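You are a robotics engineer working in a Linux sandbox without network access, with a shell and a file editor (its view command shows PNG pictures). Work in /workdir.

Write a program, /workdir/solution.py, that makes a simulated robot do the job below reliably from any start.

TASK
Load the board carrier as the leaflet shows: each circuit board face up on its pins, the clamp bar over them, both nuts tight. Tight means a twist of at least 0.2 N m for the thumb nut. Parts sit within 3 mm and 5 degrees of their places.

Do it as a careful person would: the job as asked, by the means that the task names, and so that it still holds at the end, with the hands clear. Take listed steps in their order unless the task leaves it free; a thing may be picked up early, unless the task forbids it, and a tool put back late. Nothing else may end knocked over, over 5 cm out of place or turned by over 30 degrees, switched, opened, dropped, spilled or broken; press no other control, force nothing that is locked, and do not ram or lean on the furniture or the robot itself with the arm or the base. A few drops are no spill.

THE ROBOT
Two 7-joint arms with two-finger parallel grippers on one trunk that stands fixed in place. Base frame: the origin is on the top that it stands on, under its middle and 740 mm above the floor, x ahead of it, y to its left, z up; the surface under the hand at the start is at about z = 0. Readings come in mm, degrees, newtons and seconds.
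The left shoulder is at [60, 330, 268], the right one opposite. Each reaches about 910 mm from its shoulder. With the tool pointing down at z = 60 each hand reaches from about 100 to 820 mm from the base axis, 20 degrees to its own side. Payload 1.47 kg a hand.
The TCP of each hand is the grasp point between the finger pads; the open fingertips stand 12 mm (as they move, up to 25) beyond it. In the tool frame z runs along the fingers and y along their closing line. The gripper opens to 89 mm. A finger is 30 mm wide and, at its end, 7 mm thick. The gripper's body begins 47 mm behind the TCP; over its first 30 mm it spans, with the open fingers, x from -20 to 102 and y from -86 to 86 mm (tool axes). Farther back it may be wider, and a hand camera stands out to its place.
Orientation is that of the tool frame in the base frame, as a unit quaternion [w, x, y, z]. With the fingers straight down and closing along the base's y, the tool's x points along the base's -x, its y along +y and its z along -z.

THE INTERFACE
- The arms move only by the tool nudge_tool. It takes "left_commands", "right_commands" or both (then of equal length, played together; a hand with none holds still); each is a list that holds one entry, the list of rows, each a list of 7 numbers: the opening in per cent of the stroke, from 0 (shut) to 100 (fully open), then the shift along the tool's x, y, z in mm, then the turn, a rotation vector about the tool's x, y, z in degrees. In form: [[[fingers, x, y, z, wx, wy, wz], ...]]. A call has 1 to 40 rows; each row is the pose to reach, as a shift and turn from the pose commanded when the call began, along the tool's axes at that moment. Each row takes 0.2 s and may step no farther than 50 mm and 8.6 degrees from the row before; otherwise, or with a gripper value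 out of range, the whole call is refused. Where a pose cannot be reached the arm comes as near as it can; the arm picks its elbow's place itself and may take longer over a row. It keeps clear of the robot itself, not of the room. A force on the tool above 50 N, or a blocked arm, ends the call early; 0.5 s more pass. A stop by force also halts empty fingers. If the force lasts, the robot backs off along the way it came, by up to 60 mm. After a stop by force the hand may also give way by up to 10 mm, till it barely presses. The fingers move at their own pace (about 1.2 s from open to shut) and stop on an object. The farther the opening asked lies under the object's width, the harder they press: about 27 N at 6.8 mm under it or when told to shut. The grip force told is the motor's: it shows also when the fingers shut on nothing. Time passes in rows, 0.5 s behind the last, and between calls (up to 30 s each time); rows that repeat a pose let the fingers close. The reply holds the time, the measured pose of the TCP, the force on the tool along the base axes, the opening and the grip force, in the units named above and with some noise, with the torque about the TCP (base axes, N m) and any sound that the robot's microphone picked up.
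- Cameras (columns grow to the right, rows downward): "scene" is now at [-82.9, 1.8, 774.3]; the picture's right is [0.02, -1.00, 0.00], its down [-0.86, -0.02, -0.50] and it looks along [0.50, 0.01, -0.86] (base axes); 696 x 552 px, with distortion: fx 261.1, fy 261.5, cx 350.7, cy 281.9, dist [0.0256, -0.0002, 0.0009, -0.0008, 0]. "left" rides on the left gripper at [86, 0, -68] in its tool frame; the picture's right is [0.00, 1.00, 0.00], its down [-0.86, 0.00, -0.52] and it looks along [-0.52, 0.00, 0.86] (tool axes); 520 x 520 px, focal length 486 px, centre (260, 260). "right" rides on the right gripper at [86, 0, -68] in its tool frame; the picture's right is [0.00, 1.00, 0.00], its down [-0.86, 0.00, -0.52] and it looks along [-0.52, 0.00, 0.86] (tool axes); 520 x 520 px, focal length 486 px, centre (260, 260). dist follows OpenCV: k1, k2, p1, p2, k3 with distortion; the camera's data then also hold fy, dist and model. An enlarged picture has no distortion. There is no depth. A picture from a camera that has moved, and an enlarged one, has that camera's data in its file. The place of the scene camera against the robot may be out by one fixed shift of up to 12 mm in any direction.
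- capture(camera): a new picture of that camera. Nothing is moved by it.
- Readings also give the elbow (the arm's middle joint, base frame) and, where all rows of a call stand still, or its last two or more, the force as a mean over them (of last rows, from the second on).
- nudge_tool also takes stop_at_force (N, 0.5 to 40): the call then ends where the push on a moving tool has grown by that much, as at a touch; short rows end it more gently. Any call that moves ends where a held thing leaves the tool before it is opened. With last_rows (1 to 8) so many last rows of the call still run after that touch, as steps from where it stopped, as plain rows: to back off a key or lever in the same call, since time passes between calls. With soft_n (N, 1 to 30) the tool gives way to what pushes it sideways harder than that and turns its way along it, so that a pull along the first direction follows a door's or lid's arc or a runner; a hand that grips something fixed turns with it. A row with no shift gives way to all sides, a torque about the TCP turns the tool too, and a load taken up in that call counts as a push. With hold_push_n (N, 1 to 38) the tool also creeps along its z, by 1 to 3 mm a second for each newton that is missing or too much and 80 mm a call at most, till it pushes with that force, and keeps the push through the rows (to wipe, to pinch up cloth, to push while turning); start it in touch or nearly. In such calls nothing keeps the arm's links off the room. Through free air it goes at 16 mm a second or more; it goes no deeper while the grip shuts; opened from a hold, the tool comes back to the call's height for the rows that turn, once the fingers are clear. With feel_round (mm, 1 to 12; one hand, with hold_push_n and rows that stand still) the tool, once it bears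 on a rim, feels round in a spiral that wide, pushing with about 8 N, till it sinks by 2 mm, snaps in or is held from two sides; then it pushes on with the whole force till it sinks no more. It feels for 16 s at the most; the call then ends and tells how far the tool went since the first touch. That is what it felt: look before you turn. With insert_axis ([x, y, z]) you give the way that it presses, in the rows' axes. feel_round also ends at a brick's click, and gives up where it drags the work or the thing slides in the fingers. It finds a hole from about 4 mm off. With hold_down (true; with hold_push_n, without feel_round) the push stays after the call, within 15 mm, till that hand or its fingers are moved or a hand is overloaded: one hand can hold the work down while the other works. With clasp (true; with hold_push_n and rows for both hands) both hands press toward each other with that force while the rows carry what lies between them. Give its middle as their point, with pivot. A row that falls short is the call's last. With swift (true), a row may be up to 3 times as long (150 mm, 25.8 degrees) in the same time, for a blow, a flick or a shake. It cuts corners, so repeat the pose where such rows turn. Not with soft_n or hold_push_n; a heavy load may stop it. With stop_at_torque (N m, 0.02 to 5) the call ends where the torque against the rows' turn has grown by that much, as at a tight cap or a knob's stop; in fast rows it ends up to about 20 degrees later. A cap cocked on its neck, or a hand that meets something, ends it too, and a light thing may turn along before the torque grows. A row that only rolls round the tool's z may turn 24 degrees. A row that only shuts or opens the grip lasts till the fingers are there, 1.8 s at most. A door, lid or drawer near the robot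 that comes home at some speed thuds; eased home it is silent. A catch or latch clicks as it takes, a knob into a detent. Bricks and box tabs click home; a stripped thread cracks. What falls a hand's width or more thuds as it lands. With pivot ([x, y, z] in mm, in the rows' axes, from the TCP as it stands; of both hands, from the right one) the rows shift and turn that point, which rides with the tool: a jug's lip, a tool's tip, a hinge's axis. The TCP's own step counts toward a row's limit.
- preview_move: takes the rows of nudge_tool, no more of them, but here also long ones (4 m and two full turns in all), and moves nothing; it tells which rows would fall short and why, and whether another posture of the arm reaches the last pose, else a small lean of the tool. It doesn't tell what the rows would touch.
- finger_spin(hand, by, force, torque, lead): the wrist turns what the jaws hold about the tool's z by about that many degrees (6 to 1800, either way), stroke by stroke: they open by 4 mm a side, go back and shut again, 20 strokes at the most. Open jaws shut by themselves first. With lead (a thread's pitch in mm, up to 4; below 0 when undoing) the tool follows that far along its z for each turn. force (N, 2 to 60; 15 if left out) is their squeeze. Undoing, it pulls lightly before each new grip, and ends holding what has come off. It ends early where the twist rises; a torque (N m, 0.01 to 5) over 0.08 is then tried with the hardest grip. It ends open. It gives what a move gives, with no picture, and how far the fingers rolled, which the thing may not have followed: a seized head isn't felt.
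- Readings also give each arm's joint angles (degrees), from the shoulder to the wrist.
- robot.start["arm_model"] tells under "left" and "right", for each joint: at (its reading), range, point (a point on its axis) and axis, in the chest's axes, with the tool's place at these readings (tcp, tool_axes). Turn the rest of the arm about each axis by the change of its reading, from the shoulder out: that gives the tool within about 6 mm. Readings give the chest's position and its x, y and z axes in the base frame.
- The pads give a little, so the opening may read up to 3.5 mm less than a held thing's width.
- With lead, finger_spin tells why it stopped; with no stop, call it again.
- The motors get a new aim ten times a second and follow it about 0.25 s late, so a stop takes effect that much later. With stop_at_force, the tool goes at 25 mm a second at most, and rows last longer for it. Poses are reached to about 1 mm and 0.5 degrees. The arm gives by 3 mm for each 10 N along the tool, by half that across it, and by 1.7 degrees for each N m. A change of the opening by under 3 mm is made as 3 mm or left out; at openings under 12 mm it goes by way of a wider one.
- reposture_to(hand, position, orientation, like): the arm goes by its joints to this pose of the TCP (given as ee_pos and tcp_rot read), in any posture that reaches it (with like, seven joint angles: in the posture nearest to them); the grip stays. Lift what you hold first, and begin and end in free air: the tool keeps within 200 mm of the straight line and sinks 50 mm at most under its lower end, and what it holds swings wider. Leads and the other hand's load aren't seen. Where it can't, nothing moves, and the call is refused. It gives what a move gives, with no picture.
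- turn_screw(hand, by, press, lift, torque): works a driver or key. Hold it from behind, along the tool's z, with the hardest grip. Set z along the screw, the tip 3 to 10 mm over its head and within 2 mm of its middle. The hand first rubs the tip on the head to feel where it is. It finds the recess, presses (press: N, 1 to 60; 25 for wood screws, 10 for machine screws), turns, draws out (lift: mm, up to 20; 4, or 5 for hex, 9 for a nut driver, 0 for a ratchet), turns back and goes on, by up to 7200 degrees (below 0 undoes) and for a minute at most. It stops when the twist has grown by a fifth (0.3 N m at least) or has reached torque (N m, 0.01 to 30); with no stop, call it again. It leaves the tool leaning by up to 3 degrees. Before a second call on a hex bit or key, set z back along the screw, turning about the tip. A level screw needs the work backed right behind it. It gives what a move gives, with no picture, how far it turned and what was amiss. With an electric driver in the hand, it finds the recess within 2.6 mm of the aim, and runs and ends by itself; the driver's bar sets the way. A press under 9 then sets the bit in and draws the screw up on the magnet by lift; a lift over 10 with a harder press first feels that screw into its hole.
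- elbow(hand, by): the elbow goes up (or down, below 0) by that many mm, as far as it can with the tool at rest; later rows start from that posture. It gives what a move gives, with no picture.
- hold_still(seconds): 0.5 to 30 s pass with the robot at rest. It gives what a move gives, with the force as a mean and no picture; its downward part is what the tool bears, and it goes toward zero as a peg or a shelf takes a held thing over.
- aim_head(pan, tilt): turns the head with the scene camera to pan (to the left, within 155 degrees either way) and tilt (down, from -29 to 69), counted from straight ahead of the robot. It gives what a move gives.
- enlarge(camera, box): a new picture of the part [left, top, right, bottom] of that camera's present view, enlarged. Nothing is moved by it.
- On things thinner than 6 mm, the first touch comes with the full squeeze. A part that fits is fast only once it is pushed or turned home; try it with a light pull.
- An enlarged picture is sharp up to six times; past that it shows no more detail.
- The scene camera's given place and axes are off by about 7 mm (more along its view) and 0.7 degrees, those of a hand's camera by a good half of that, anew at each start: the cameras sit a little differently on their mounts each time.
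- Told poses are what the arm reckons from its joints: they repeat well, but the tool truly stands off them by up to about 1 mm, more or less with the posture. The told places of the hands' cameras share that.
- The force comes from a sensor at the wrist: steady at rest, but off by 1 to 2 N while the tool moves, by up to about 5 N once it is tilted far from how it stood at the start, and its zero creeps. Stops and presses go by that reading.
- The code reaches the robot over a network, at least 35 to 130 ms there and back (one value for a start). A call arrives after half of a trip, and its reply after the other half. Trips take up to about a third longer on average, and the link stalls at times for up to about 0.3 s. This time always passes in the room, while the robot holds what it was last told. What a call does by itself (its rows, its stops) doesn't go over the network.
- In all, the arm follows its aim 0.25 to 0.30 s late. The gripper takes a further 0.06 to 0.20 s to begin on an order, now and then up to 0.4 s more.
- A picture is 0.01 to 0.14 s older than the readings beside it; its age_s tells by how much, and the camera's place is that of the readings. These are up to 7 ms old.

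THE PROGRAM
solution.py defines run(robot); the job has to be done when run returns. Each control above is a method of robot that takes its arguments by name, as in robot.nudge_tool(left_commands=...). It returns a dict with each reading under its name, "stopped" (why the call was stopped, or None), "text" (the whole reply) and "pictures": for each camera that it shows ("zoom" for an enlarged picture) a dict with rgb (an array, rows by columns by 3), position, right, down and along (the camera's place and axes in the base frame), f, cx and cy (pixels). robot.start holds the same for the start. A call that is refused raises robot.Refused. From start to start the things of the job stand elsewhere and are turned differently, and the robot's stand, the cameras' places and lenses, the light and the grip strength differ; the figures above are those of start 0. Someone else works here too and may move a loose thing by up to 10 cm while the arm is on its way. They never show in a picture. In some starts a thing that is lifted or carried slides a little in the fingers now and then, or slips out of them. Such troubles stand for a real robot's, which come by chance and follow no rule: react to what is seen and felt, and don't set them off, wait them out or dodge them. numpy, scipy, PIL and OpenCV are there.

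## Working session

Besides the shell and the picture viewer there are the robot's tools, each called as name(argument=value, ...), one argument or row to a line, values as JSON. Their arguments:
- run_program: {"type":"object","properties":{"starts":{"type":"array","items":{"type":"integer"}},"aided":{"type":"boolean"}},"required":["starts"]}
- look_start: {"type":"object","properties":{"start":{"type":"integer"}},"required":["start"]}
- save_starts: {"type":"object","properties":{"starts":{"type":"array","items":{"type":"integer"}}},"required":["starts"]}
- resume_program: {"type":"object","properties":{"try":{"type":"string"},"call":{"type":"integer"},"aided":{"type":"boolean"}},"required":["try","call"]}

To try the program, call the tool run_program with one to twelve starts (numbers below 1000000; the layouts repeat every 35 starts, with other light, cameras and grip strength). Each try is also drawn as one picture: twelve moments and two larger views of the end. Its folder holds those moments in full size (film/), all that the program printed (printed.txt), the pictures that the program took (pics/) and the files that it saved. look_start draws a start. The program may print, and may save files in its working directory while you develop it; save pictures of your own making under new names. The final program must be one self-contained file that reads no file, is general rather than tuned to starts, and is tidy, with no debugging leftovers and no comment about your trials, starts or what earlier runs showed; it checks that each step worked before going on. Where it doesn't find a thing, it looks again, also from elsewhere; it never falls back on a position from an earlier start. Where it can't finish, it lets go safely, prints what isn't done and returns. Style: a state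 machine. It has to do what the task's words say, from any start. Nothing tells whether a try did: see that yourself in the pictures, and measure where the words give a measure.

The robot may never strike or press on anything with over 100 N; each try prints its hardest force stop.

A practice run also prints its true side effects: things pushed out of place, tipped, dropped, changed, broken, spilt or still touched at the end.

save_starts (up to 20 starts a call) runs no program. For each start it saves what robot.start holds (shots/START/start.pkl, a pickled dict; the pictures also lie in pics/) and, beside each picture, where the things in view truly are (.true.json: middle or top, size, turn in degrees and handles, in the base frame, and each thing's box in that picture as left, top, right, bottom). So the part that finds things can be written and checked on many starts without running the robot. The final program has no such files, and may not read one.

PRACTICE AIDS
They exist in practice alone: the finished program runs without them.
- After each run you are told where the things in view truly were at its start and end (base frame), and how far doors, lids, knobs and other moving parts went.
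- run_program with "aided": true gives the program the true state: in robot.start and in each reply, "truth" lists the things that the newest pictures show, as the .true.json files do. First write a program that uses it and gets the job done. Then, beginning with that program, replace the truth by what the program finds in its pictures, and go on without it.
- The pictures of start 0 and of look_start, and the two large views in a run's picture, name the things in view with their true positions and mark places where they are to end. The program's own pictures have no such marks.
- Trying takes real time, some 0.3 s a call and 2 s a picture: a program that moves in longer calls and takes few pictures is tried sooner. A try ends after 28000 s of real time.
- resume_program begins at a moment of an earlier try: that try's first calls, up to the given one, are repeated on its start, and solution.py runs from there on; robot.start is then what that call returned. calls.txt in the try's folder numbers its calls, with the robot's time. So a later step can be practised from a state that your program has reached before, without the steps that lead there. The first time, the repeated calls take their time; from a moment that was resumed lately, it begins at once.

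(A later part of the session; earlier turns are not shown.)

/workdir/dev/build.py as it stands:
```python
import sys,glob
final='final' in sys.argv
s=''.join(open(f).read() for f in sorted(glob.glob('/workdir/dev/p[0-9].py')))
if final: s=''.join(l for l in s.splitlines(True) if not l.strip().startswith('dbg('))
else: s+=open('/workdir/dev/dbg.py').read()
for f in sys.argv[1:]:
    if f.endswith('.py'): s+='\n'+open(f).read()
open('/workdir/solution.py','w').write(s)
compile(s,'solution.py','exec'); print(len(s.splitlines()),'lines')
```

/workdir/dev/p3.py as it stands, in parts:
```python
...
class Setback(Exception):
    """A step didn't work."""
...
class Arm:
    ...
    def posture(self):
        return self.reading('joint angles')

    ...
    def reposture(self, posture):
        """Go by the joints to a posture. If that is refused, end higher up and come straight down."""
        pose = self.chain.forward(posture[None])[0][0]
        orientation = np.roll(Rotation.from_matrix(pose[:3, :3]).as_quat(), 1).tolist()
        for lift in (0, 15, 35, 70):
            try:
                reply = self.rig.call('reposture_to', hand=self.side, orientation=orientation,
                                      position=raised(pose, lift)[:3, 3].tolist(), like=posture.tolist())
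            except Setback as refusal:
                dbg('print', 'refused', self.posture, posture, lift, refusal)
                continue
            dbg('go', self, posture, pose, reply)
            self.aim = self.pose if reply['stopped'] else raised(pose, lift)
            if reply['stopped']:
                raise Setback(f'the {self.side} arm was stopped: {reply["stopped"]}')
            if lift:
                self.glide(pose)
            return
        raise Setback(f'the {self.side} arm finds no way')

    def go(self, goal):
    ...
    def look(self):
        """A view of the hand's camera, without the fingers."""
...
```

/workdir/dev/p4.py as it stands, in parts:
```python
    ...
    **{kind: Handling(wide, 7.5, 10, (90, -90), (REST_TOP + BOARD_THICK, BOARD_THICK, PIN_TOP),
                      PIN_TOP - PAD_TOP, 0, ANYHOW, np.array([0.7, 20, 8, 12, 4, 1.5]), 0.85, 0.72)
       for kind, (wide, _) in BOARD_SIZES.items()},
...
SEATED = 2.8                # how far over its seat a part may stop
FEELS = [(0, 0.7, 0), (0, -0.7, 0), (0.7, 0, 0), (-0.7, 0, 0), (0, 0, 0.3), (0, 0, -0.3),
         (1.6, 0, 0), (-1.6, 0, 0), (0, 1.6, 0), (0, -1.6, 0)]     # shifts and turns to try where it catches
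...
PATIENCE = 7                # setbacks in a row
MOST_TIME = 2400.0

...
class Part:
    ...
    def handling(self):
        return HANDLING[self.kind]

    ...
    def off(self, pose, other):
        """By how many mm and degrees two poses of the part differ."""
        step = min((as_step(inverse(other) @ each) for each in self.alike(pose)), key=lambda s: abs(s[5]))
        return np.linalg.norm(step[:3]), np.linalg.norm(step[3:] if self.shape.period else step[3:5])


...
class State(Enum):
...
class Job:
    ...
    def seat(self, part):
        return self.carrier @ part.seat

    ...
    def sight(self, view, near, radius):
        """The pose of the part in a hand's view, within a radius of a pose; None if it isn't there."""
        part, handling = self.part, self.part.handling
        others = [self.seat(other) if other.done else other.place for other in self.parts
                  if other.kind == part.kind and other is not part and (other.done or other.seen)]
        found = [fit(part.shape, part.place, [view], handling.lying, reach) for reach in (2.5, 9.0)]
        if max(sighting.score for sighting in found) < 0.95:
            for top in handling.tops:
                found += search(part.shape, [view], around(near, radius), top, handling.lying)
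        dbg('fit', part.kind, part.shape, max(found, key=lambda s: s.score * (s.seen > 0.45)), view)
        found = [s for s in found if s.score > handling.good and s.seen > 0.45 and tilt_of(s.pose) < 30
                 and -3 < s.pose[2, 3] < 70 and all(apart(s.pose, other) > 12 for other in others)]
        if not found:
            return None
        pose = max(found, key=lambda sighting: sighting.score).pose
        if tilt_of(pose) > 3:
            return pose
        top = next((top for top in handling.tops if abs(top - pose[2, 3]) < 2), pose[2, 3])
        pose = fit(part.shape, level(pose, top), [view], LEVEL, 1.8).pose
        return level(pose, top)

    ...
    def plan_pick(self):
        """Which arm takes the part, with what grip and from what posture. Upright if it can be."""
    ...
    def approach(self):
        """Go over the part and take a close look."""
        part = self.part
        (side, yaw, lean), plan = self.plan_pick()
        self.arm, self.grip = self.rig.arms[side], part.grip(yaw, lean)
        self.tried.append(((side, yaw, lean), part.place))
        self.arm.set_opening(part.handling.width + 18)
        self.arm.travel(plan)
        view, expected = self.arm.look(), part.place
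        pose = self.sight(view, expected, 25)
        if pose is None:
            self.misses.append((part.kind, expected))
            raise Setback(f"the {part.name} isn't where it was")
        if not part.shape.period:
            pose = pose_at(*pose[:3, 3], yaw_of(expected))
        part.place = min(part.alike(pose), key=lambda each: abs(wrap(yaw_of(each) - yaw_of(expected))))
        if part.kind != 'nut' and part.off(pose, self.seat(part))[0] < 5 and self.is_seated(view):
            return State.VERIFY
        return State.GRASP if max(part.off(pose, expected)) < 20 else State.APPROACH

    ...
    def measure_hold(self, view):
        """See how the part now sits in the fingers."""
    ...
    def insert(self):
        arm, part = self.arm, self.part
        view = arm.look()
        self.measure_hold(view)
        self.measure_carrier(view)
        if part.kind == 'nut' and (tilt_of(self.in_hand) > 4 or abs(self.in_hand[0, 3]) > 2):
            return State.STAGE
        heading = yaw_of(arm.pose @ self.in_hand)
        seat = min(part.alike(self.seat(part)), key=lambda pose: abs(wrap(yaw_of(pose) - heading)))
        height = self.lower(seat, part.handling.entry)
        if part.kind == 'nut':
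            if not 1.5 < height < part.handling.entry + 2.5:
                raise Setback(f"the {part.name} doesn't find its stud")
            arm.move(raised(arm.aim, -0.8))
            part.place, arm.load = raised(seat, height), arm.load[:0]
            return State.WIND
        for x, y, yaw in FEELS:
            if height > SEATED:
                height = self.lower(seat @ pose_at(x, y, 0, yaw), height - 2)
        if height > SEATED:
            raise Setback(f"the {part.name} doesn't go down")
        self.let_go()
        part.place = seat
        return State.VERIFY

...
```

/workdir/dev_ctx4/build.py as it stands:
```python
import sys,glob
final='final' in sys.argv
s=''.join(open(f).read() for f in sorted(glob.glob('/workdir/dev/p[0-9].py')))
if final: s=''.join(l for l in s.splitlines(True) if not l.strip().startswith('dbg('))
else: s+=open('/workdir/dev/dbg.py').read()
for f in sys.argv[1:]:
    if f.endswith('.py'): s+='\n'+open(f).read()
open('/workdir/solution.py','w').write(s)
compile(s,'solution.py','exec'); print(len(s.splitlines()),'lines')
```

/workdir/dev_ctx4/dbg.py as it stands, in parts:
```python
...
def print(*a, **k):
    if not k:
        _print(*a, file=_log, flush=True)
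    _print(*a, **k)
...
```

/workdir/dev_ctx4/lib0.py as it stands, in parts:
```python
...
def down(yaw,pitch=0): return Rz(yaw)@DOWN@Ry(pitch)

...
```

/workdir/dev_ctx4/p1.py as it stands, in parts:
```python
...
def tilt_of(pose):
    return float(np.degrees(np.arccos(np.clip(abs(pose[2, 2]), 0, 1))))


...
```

```bash
cd /workdir; for s in 0 1 4 37; do echo == $s; grep "DROPPED\|TRUTH\|truth\|NOT FOUND" runs/023_start$s/log.txt | cut -c1-140; done; n=$(grep -n "DROPPED square board on pad 4" runs/023_start1/log.txt | cut -d: -f1); sed -n "$n,$((n+32))p" runs/023_start1/log.txt | cut -c1-200
```

```text
== 0
DROPPED narrow board on pad 1 [350.8  74.1 115.5] t 0.8436862199717414
   TRUTH  board carrier [325.0, -30.0, 20.0] -81.0 0 [0.0, 41.0]
   TRUTH  narrow circuit board [345.0, 117.0, 16.0] -87.0 16 [10.0, 23.0]
   TRUTH  clamp bar [473.0, -31.0, 6.0] -91.0 0 [0.0, 12.0]
   TRUTH  thumb nut [532.0, 242.0, 9.0] 94.0 0 [0.0, 18.0]
   TRUTH  thumb nut [523.0, -158.0, 9.0] -129.0 0 [0.0, 18.0]
DROPPED large board on pad 2 [ 377.6 -199.2  124.2] t 0.1297892295042686
   TRUTH  board carrier [325.0, -30.0, 20.0] -81.0 0 [0.0, 41.0]
   TRUTH  narrow circuit board [347.0, 116.0, 11.0] -83.0 0 [10.0, 12.0]
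   TRUTH  large circuit board [385.0, -227.0, 4.0] -116.0 6 [0.0, 7.0]
   TRUTH  clamp bar [473.0, -31.0, 6.0] -91.0 0 [0.0, 12.0]
   TRUTH  thumb nut [532.0, 242.0, 9.0] 94.0 0 [0.0, 18.0]
   TRUTH  thumb nut [523.0, -158.0, 9.0] -129.0 0 [0.0, 18.0]
DROPPED small board on pad 3 [320.3  95.8 125.7] t 0.37349313648058347
   TRUTH  board carrier [325.0, -30.0, 20.0] -81.0 0 [0.0, 41.0]
   TRUTH  narrow circuit board [347.0, 116.0, 11.0] -83.0 0 [10.0, 12.0]
   TRUTH  large circuit board [385.0, -227.0, 4.0] -116.0 6 [0.0, 7.0]
   TRUTH  small circuit board [305.0, 156.0, 1.0] -54.0 0 [0.0, 2.0]
   TRUTH  clamp bar [473.0, -31.0, 6.0] -91.0 0 [0.0, 12.0]
   TRUTH  thumb nut [532.0, 242.0, 9.0] 94.0 0 [0.0, 18.0]
   TRUTH  thumb nut [523.0, -158.0, 9.0] -129.0 0 [0.0, 18.0]
DROPPED square board on pad 4 [ 373.4 -133.3   99. ] t 0.8313718853197933
   TRUTH  board carrier [325.0, -30.0, 20.0] -81.0 0 [0.0, 41.0]
   TRUTH  narrow circuit board [347.0, 117.0, 11.0] -83.0 0 [10.0, 12.0]
   TRUTH  large circuit board [385.0, -227.0, 4.0] -116.0 6 [0.0, 7.0]
   TRUTH  small circuit board [305.0, 156.0, 1.0] -54.0 0 [0.0, 2.0]
   TRUTH  square circuit board [403.0, -78.0, 18.0] -105.0 17 [7.0, 28.0]
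   TRUTH  clamp bar [473.0, -31.0, 6.0] -91.0 0 [0.0, 12.0]
   TRUTH  thumb nut [532.0, 242.0, 9.0] 94.0 0 [0.0, 18.0]
   TRUTH  thumb nut [523.0, -158.0, 9.0] -129.0 0 [0.0, 18.0]
== 1
DROPPED narrow board on pad 1 [272.3  -9.9 127.3] t 0.6460952598857449
   TRUTH  board carrier [303.0, -35.0, 20.0] 77.0 0 [0.0, 41.0]
   TRUTH  clamp bar [463.0, -53.0, 6.0] -89.0 0 [0.0, 12.0]
   TRUTH  thumb nut [516.0, -99.0, 9.0] 78.0 0 [0.0, 18.0]
   TRUTH  thumb nut [498.0, -366.0, 9.0] 175.0 0 [0.0, 18.0]
DROPPED large board on pad 2 [ 241.1 -111.8  122.7] t 0.4115770838543427
   TRUTH  board carrier [303.0, -35.0, 20.0] 77.0 0 [0.0, 41.0]
   TRUTH  large circuit board [223.0, -176.0, 12.0] -71.0 16 [0.0, 24.0]
   TRUTH  clamp bar [463.0, -53.0, 6.0] -89.0 0 [0.0, 12.0]
   TRUTH  thumb nut [516.0, -99.0, 9.0] 78.0 0 [0.0, 18.0]
   TRUTH  thumb nut [498.0, -366.0, 9.0] 175.0 0 [0.0, 18.0]
NOT FOUND BY SCENE
DROPPED small board on pad 3 [277.6  10.8 133.1] t 0.7331093974415848
   TRUTH  board carrier [303.0, -35.0, 20.0] 77.0 0 [0.0, 41.0]
   TRUTH  large circuit board [223.0, -176.0, 12.0] -71.0 16 [0.0, 24.0]
   TRUTH  small circuit board [281.0, 36.0, 23.0] -86.0 0 [23.0, 24.0]
   TRUTH  clamp bar [463.0, -53.0, 6.0] -89.0 0 [0.0, 12.0]
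   TRUTH  thumb nut [516.0, -99.0, 9.0] 78.0 0 [0.0, 18.0]
   TRUTH  thumb nut [498.0, -366.0, 9.0] 175.0 0 [0.0, 18.0]
NOT FOUND BY SCENE
DROPPED square board on pad 4 [331.4 144.7 119.8] t 0.4155160279114118
   TRUTH  board carrier [303.0, -35.0, 20.0] 77.0 0 [0.0, 41.0]
   TRUTH  large circuit board [223.0, -176.0, 12.0] -71.0 16 [0.0, 24.0]
   TRUTH  small circuit board [281.0, 36.0, 23.0] -86.0 0 [23.0, 24.0]
   TRUTH  square circuit board [345.0, 170.0, 1.0] -88.0 0 [0.0, 2.0]
   TRUTH  clamp bar [463.0, -53.0, 6.0] -89.0 0 [0.0, 12.0]
   TRUTH  thumb nut [516.0, -99.0, 9.0] 78.0 0 [0.0, 18.0]
   TRUTH  thumb nut [498.0, -366.0, 9.0] 175.0 0 [0.0, 18.0]
DROPPED square board on pad 5 [ 309.3 -195.4  122.2] t 0.31951113463593467
   TRUTH  board carrier [303.0, -35.0, 20.0] 77.0 0 [0.0, 41.0]
   TRUTH  large circuit board [223.0, -176.0, 12.0] -71.0 16 [0.0, 24.0]
   TRUTH  small circuit board [281.0, 36.0, 23.0] -86.0 0 [23.0, 24.0]
   TRUTH  square circuit board [345.0, 170.0, 1.0] -88.0 0 [0.0, 2.0]
   TRUTH  square circuit board [308.0, -233.0, 4.0] 88.0 7 [0.0, 8.0]
   TRUTH  clamp bar [463.0, -53.0, 6.0] -89.0 0 [0.0, 12.0]
   TRUTH  thumb nut [516.0, -99.0, 9.0] 78.0 0 [0.0, 18.0]
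   TRUTH  thumb nut [498.0, -366.0, 9.0] 175.0 0 [0.0, 18.0]
== 4
DROPPED narrow board on pad 1 [378.  416.1 125.8] t 0.2525409763660179
   TRUTH  board carrier [291.0, 187.0, 20.0] -87.0 0 [0.0, 41.0]
   TRUTH  narrow circuit board [396.0, 454.0, 17.0] -98.0 0 [17.0, 18.0]
   TRUTH  clamp bar [463.0, 208.0, 6.0] -90.0 0 [0.0, 12.0]
   TRUTH  thumb nut [619.0, 403.0, 9.0] 15.0 0 [0.0, 18.0]
   TRUTH  thumb nut [504.0, -28.0, 9.0] 18.0 0 [0.0, 18.0]
NOT FOUND BY SCENE
DROPPED large board on pad 2 [280.3 111.5 118.3] t 0.4509987188223263
   TRUTH  board carrier [291.0, 187.0, 20.0] -87.0 0 [0.0, 41.0]
   TRUTH  narrow circuit board [396.0, 454.0, 17.0] -98.0 0 [17.0, 18.0]
   TRUTH  large circuit board [269.0, 74.0, 28.0] -119.0 13 [18.0, 38.0]
   TRUTH  clamp bar [463.0, 208.0, 6.0] -90.0 0 [0.0, 12.0]
   TRUTH  thumb nut [619.0, 403.0, 9.0] 15.0 0 [0.0, 18.0]
   TRUTH  thumb nut [504.0, -28.0, 9.0] 18.0 0 [0.0, 18.0]
NOT FOUND BY SCENE
DROPPED small board on pad 3 [328.5 236.6 117.3] t 0.6230489041348763
   TRUTH  board carrier [291.0, 187.0, 20.0] -87.0 0 [0.0, 41.0]
   TRUTH  narrow circuit board [396.0, 454.0, 17.0] -98.0 0 [17.0, 18.0]
   TRUTH  large circuit board [269.0, 74.0, 28.0] -119.0 13 [18.0, 38.0]
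   TRUTH  small circuit board [327.0, 265.0, 16.0] 93.0 160 [10.0, 23.0]
   TRUTH  clamp bar [463.0, 208.0, 6.0] -90.0 0 [0.0, 12.0]
   TRUTH  thumb nut [619.0, 403.0, 9.0] 15.0 0 [0.0, 18.0]
   TRUTH  thumb nut [504.0, -28.0, 9.0] 18.0 0 [0.0, 18.0]
NOT FOUND BY SCENE
NOT FOUND BY SCENE
DROPPED square board on pad 5 [262.6 148.1 105.5] t 0.4441100485124686
   TRUTH  board carrier [291.0, 187.0, 20.0] -87.0 0 [0.0, 41.0]
   TRUTH  narrow circuit board [396.0, 454.0, 17.0] -98.0 0 [17.0, 18.0]
   TRUTH  large circuit board [269.0, 74.0, 28.0] -119.0 13 [18.0, 38.0]
   TRUTH  small circuit board [327.0, 265.0, 16.0] 93.0 160 [10.0, 23.0]
   TRUTH  square circuit board [269.0, 84.0, 32.0] 51.0 13 [24.0, 39.0]
   TRUTH  clamp bar [463.0, 208.0, 6.0] -90.0 0 [0.0, 12.0]
   TRUTH  thumb nut [619.0, 403.0, 9.0] 15.0 0 [0.0, 18.0]
   TRUTH  thumb nut [504.0, -28.0, 9.0] 18.0 0 [0.0, 18.0]
NOT FOUND BY SCENE
DROPPED narrow board on pad 6 [205.3  21.2 109.4] t 0.3312791707274718
   TRUTH  board carrier [291.0, 187.0, 20.0] -87.0 0 [0.0, 41.0]
   TRUTH  narrow circuit board [396.0, 454.0, 17.0] -98.0 0 [17.0, 18.0]
   TRUTH  large circuit board [269.0, 74.0, 28.0] -119.0 13 [18.0, 38.0]
   TRUTH  small circuit board [327.0, 265.0, 16.0] 93.0 160 [10.0, 23.0]
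   TRUTH  square circuit board [269.0, 84.0, 32.0] 51.0 13 [24.0, 39.0]
   TRUTH  narrow circuit board [193.0, -7.0, 5.0] 66.0 10 [0.0, 9.0]
   TRUTH  clamp bar [463.0, 208.0, 6.0] -90.0 0 [0.0, 12.0]
   TRUTH  thumb nut [619.0, 403.0, 9.0] 15.0 0 [0.0, 18.0]
   TRUTH  thumb nut [504.0, -28.0, 9.0] 18.0 0 [0.0, 18.0]
NOT FOUND BY SCENE
DROPPED small board on pad 8 [253.8 -24.  128.8] t 0.49639634945938454
   TRUTH  board carrier [291.0, 187.0, 20.0] -87.0 0 [0.0, 41.0]
   TRUTH  narrow circuit board [396.0, 454.0, 17.0] -98.0 0 [17.0, 18.0]
   TRUTH  large circuit board [269.0, 74.0, 28.0] -119.0 13 [18.0, 38.0]
   TRUTH  small circuit board [327.0, 265.0, 16.0] 93.0 160 [10.0, 23.0]
   TRUTH  square circuit board [269.0, 84.0, 32.0] 51.0 13 [24.0, 39.0]
   TRUTH  narrow circuit board [193.0, -7.0, 5.0] 66.0 10 [0.0, 9.0]
   TRUTH  small circuit board [252.0, -47.0, 4.0] 55.0 12 [0.0, 9.0]
   TRUTH  clamp bar [463.0, 208.0, 6.0] -90.0 0 [0.0, 12.0]
   TRUTH  thumb nut [619.0, 403.0, 9.0] 15.0 0 [0.0, 18.0]
   TRUTH  thumb nut [504.0, -28.0, 9.0] 18.0 0 [0.0, 18.0]
NOT FOUND BY SCENE
== 37
DROPPED narrow board on pad 1 [334.2 217.7 100.8] t 0.11085765725303177
   TRUTH  board carrier [292.0, -9.0, 20.0] -92.0 0 [0.0, 41.0]
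   TRUTH  narrow circuit board [334.0, 266.0, 5.0] -89.0 0 [4.0, 6.0]
   TRUTH  clamp bar [472.0, -96.0, 6.0] 89.0 0 [0.0, 12.0]
   TRUTH  thumb nut [348.0, 413.0, 9.0] 153.0 0 [0.0, 18.0]
   TRUTH  thumb nut [441.0, -294.0, 9.0] 113.0 0 [0.0, 18.0]
DROPPED large board on pad 2 [323.   -8.5 123.6] t 0.6920551330453651
   TRUTH  board carrier [292.0, -9.0, 20.0] -92.0 0 [0.0, 41.0]
   TRUTH  narrow circuit board [334.0, 266.0, 5.0] -89.0 0 [4.0, 6.0]
   TRUTH  large circuit board [294.0, -76.0, 26.0] -59.0 7 [20.0, 32.0]
   TRUTH  clamp bar [472.0, -96.0, 6.0] 89.0 0 [0.0, 12.0]
   TRUTH  thumb nut [348.0, 413.0, 9.0] 153.0 0 [0.0, 18.0]
   TRUTH  thumb nut [441.0, -294.0, 9.0] 113.0 0 [0.0, 18.0]
NOT FOUND BY SCENE
DROPPED small board on pad 3 [287.3  99.9 131.3] t 0.39597434597642994
   TRUTH  board carrier [292.0, -9.0, 20.0] -92.0 0 [0.0, 41.0]
   TRUTH  narrow circuit board [334.0, 266.0, 5.0] -89.0 0 [4.0, 6.0]
   TRUTH  large circuit board [294.0, -76.0, 26.0] -59.0 7 [20.0, 32.0]
   TRUTH  small circuit board [302.0, 140.0, 34.0] 123.0 70 [10.0, 57.0]
   TRUTH  clamp bar [472.0, -96.0, 6.0] 89.0 0 [0.0, 12.0]
   TRUTH  thumb nut [348.0, 413.0, 9.0] 153.0 0 [0.0, 18.0]
   TRUTH  thumb nut [441.0, -294.0, 9.0] 113.0 0 [0.0, 18.0]
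NOT FOUND BY SCENE
DROPPED square board on pad 4 [327.7  81.5 117.1] t 0.26692681092907683
   TRUTH  board carrier [292.0, -9.0, 20.0] -92.0 0 [0.0, 41.0]
   TRUTH  narrow circuit board [334.0, 266.0, 5.0] -89.0 0 [4.0, 6.0]
   TRUTH  large circuit board [294.0, -76.0, 26.0] -59.0 7 [20.0, 32.0]
   TRUTH  small circuit board [297.0, 159.0, 8.0] 90.0 22 [0.0, 15.0]
   TRUTH  square circuit board [350.0, 144.0, 11.0] -101.0 0 [10.0, 12.0]
   TRUTH  clamp bar [472.0, -96.0, 6.0] 89.0 0 [0.0, 12.0]
   TRUTH  thumb nut [348.0, 413.0, 9.0] 153.0 0 [0.0, 18.0]
   TRUTH  thumb nut [441.0, -294.0, 9.0] 113.0 0 [0.0, 18.0]
DROPPED square board on pad 5 [ 267.3 -165.4  122.2] t 0.10003678967066121
   TRUTH  board carrier [292.0, -9.0, 20.0] -92.0 0 [0.0, 41.0]
   TRUTH  narrow circuit board [334.0, 266.0, 5.0] -89.0 0 [4.0, 6.0]
   TRUTH  large circuit board [294.0, -76.0, 26.0] -59.0 7 [20.0, 32.0]
   TRUTH  small circuit board [297.0, 159.0, 8.0] 90.0 22 [0.0, 15.0]
   TRUTH  square circuit board [350.0, 144.0, 11.0] -101.0 0 [10.0, 12.0]
   TRUTH  square circuit board [268.0, -246.0, 11.0] 119.0 23 [0.0, 21.0]
   TRUTH  clamp bar [472.0, -96.0, 6.0] 89.0 0 [0.0, 12.0]
   TRUTH  thumb nut [348.0, 413.0, 9.0] 153.0 0 [0.0, 18.0]
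   TRUTH  thumb nut [441.0, -294.0, 9.0] 113.0 0 [0.0, 18.0]
DROPPED square board on pad 4 [331.4 144.7 119.8] t 0.4155160279114118
carry: dropped
STATE RECOVER square board on pad 4 t=285 call 142
no dump Can't get local object 'run.<locals>.carry'
STATE SURVEY square board on pad 4 t=285 call 142
no dump Can't get local object 'run.<locals>.carry'
   go right [ 493. -254.  478.] q [ 70.   0. -60.  75.   0. 105.   0.] dq 11.7 err [-0.51  0.51  0.22  0.1   0.35  0.25] 
   fit carrier v053_scene [302.73 -34.25  11.1 ] yaw 76.75 tilt 0.03 score 0.96 seen 1.00
STATE LOCATE square board on pad 4 t=287 call 147
no dump Can't get local object 'run.<locals>.carry'
   TRUTH  board carrier [303.0, -35.0, 20.0] 77.0 0 [0.0, 41.0]
   TRUTH  large circuit board [223.0, -176.0, 12.0] -71.0 16 [0.0, 24.0]
   TRUTH  small circuit board [281.0, 36.0, 23.0] -86.0 0 [23.0, 24.0]
   TRUTH  square circuit board [345.0, 170.0, 1.0] -88.0 0 [0.0, 2.0]
   TRUTH  clamp bar [463.0, -53.0, 6.0] -89.0 0 [0.0, 12.0]
   TRUTH  thumb nut [516.0, -99.0, 9.0] 78.0 0 [0.0, 18.0]
   TRUTH  thumb nut [498.0, -366.0, 9.0] 175.0 0 [0.0, 18.0]
   found [('nar', 209, -364, 89, 1.0), ('lar', 290, 248, 94, 1.0), ('lar', 296, -282, 89, 0.82), ('sma', 305, -366, 89, 1.0), ('squ', 307, -282, 89, 1.0), ('squ', 337, 168, -88, 1.0), ('bar', 463, -53
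STATE CHOOSE square board on pad 4 t=287 call 148
no dump Can't get local object 'run.<locals>.carry'
STATE APPROACH square board on pad 4 t=287 call 148
no dump Can't get local object 'run.<locals>.carry'
   pick [(2.8, 'right', -90, 0), (2.9, 'right', 90, 0), (3.3, 'left', 90, 0), (3.3, 'left', -90, 0)]
   grip 68 -> 67.5 0.1 F [ 0.1  0.4 -0.3] 
   go right [337. 168.  91.] q [ 62.  28.  -1. 103.   1.  49.  58.] dq 0.9 err [ 0.81  0.71 -1.   -0.05  0.04  0.09] 
   move [337.5 168.3  90.5] err [ 0.64 -0.58  0.7  -0.16  0.04 -0.03] F [ 0.1  0.5 -0.2] T [-0.07  0.02 -0.01] o 67.5  
   fit square v055_right [344.86 169.71   1.43] yaw -87.87 tilt 0.23 score 1.00 seen 1.00
STATE GRASP square board on pad 4 t=309 call 152
no dump Can't get local object 'run.<locals>.carry'
   move [345.  169.7  40.8] err [-0.46  0.18  0.4  -0.23 -0.   -0.24] F [ 0.1  0.4 -0.3] T [-0.06  0.02 -0.01] o 67.5  
   move [345.  169.7  16.8] err [-0.06  1.58  6.    0.34  0.12 -0.35] F [ 0.   0.6 -0.3] T [-0.08 -0.01 -0.01] o 67.9 stopped in row 9 (right hand): the force on the tool changed by as muc 
   move [345.  169.7  26.6] err [-0.06  1.18 -0.59  0.34  0.12 -0.24] F [ 0.   0.7 -0.5] T [-0.09  0.   -0.01] o 67.5  
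   fit between v056_right [344.57 169.46   1.69] yaw -87.75 tilt 0.45 score 0.89 seen 1.00
```

```bash
cd /workdir; ls runs/023_start0/pics | tail -5; python - <<'E'
import cv2,glob,numpy as np
ims=[]
for s in (0,1,4,37):
    fs=sorted(glob.glob(f'/workdir/runs/023_start{s}/pics/*zoom*.png'))
    print(fs[-3:], [cv2.imread(f).shape for f in fs[-3:]])
    ims.append(np.hstack([cv2.resize(cv2.imread(f),(520,390)) for f in fs[-3:][::-1]]))
cv2.imwrite('/workdir/m0.png',np.vstack(ims))
E
```

```text
265_zoom.png
266_zoom.json
266_zoom.png
267_scene.json
267_scene.png
['/workdir/runs/023_start0/pics/264_zoom.png', '/workdir/runs/023_start0/pics/265_zoom.png', '/workdir/runs/023_start0/pics/266_zoom.png'] [(549, 696, 3), (549, 696, 3), (549, 696, 3)]
['/workdir/runs/023_start1/pics/265_zoom.png', '/workdir/runs/023_start1/pics/266_zoom.png', '/workdir/runs/023_start1/pics/267_zoom.png'] [(549, 696, 3), (549, 696, 3), (549, 696, 3)]
['/workdir/runs/023_start4/pics/219_zoom.png', '/workdir/runs/023_start4/pics/220_zoom.png', '/workdir/runs/023_start4/pics/221_zoom.png'] [(549, 696, 3), (549, 696, 3), (549, 696, 3)]
['/workdir/runs/023_start37/pics/284_zoom.png', '/workdir/runs/023_start37/pics/285_zoom.png', '/workdir/runs/023_start37/pics/286_zoom.png'] [(549, 696, 3), (549, 696, 3), (549, 696, 3)]
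```

View /workdir/m0.png

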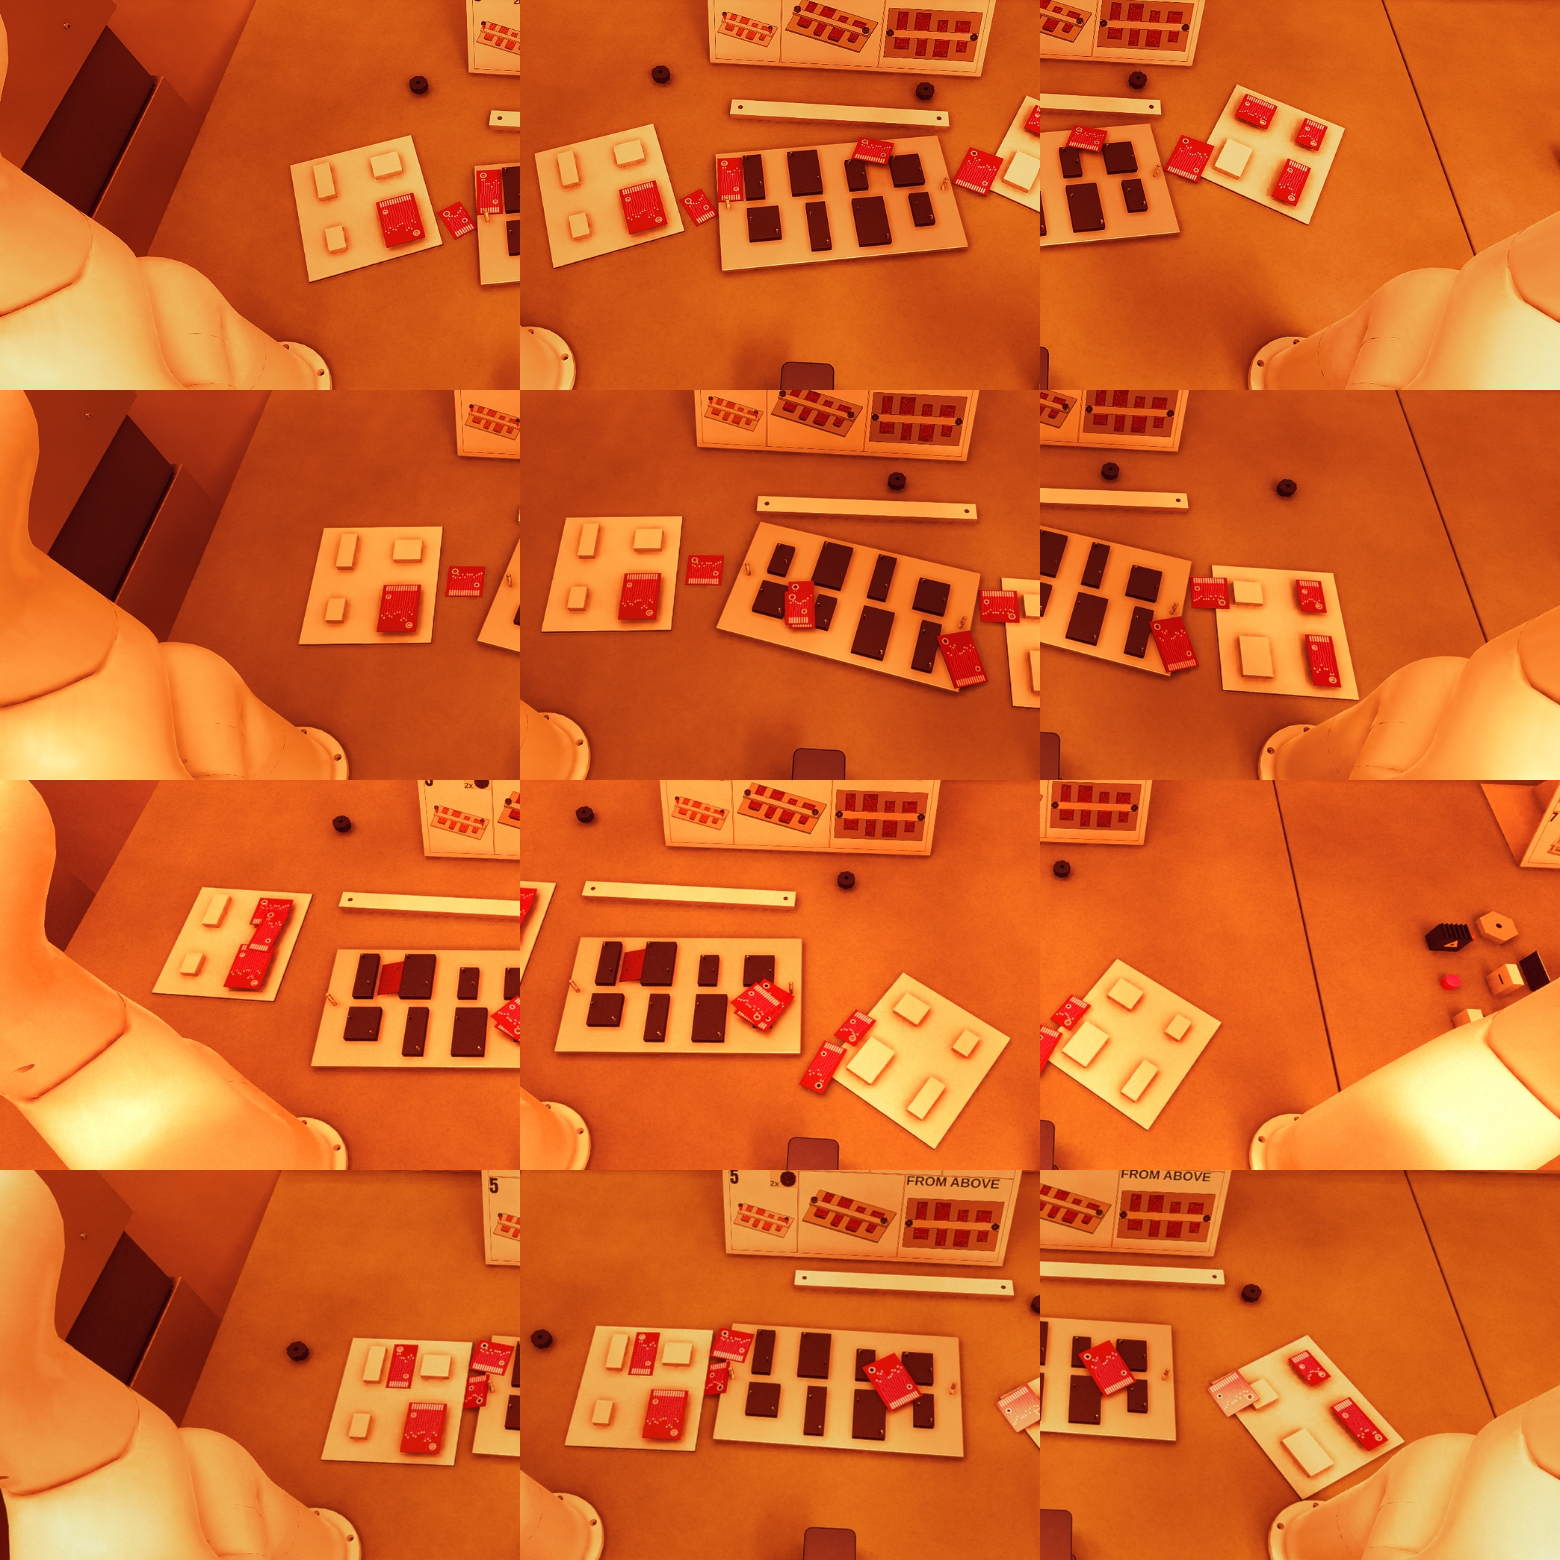

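```bash
cd /workdir; cat > dev/ed.py <<'E'
p1,p2,p3,p4=('/workdir/dev/p%d.py'%i for i in (1,2,3,4))
def sub(f,a,b,n=1):
    s=open(f).read(); assert s.count(a)>=1,(f,a); assert n==0 or s.count(a)==n,(s.count(a),a); open(f,'w').write(s.replace(a,b))
E
python - <<'E'
import sys; sys.path.insert(0,'dev')
from ed import *
sub(p4,"np.array([0.7, 20, 8, 12, 4, 1.5]), 0.85, 0.72)","np.array([0.7, 20, 8, 12, 4, 1.5]), 0.85, 0.55)")
sub(p4,"""        found = [s for s in found if s.score > handling.good and s.seen > 0.45 and tilt_of(s.pose) < 30
""","""        found = [s for s in found if s.seen > 0.45 and tilt_of(s.pose) < 30
                 and s.score > (handling.fair if part.seen and max(part.off(s.pose, near)) < 5 else handling.good)
""")
sub(p4,"FEELS = [(0, 0.7, 0),","FEELS = [(0, 0, 0), (0, 0.7, 0),")
sub(p4,"""        for x, y, yaw in FEELS:
""","""        if height > SEATED:
            self.measure_hold(arm.look())
            height = (arm.pose @ self.in_hand)[2, 3] - seat[2, 3]
        for x, y, yaw in FEELS:
""")
sub(p4,"""        part = self.part
        (side, yaw, lean), plan = self.plan_pick()
""","""        part = self.part
        if len(self.tried) > 2 * PATIENCE:
            return State.FINISH
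        (side, yaw, lean), plan = self.plan_pick()
""")
sub(p4,"MOST_TIME = 2400.0","MOST_TIME = 1300.0")
sub(p3,"""        raise Setback(f'the {self.side} arm finds no way')
""","""        if np.abs(posture - self.posture).max() < 30:
            raise Setback(f'the {self.side} arm finds no way')
        self.reposture((self.posture + posture) / 2)
        self.reposture(posture)
""")
sub(p3,'''"""Go by the joints to a posture. If that is refused, end higher up and come straight down."""''',
 '''"""Go by the joints to a posture. If that is refused, come down on it from above, or go in two legs."""''')
E
python dev/build.py
```

```text
1559 lines
```

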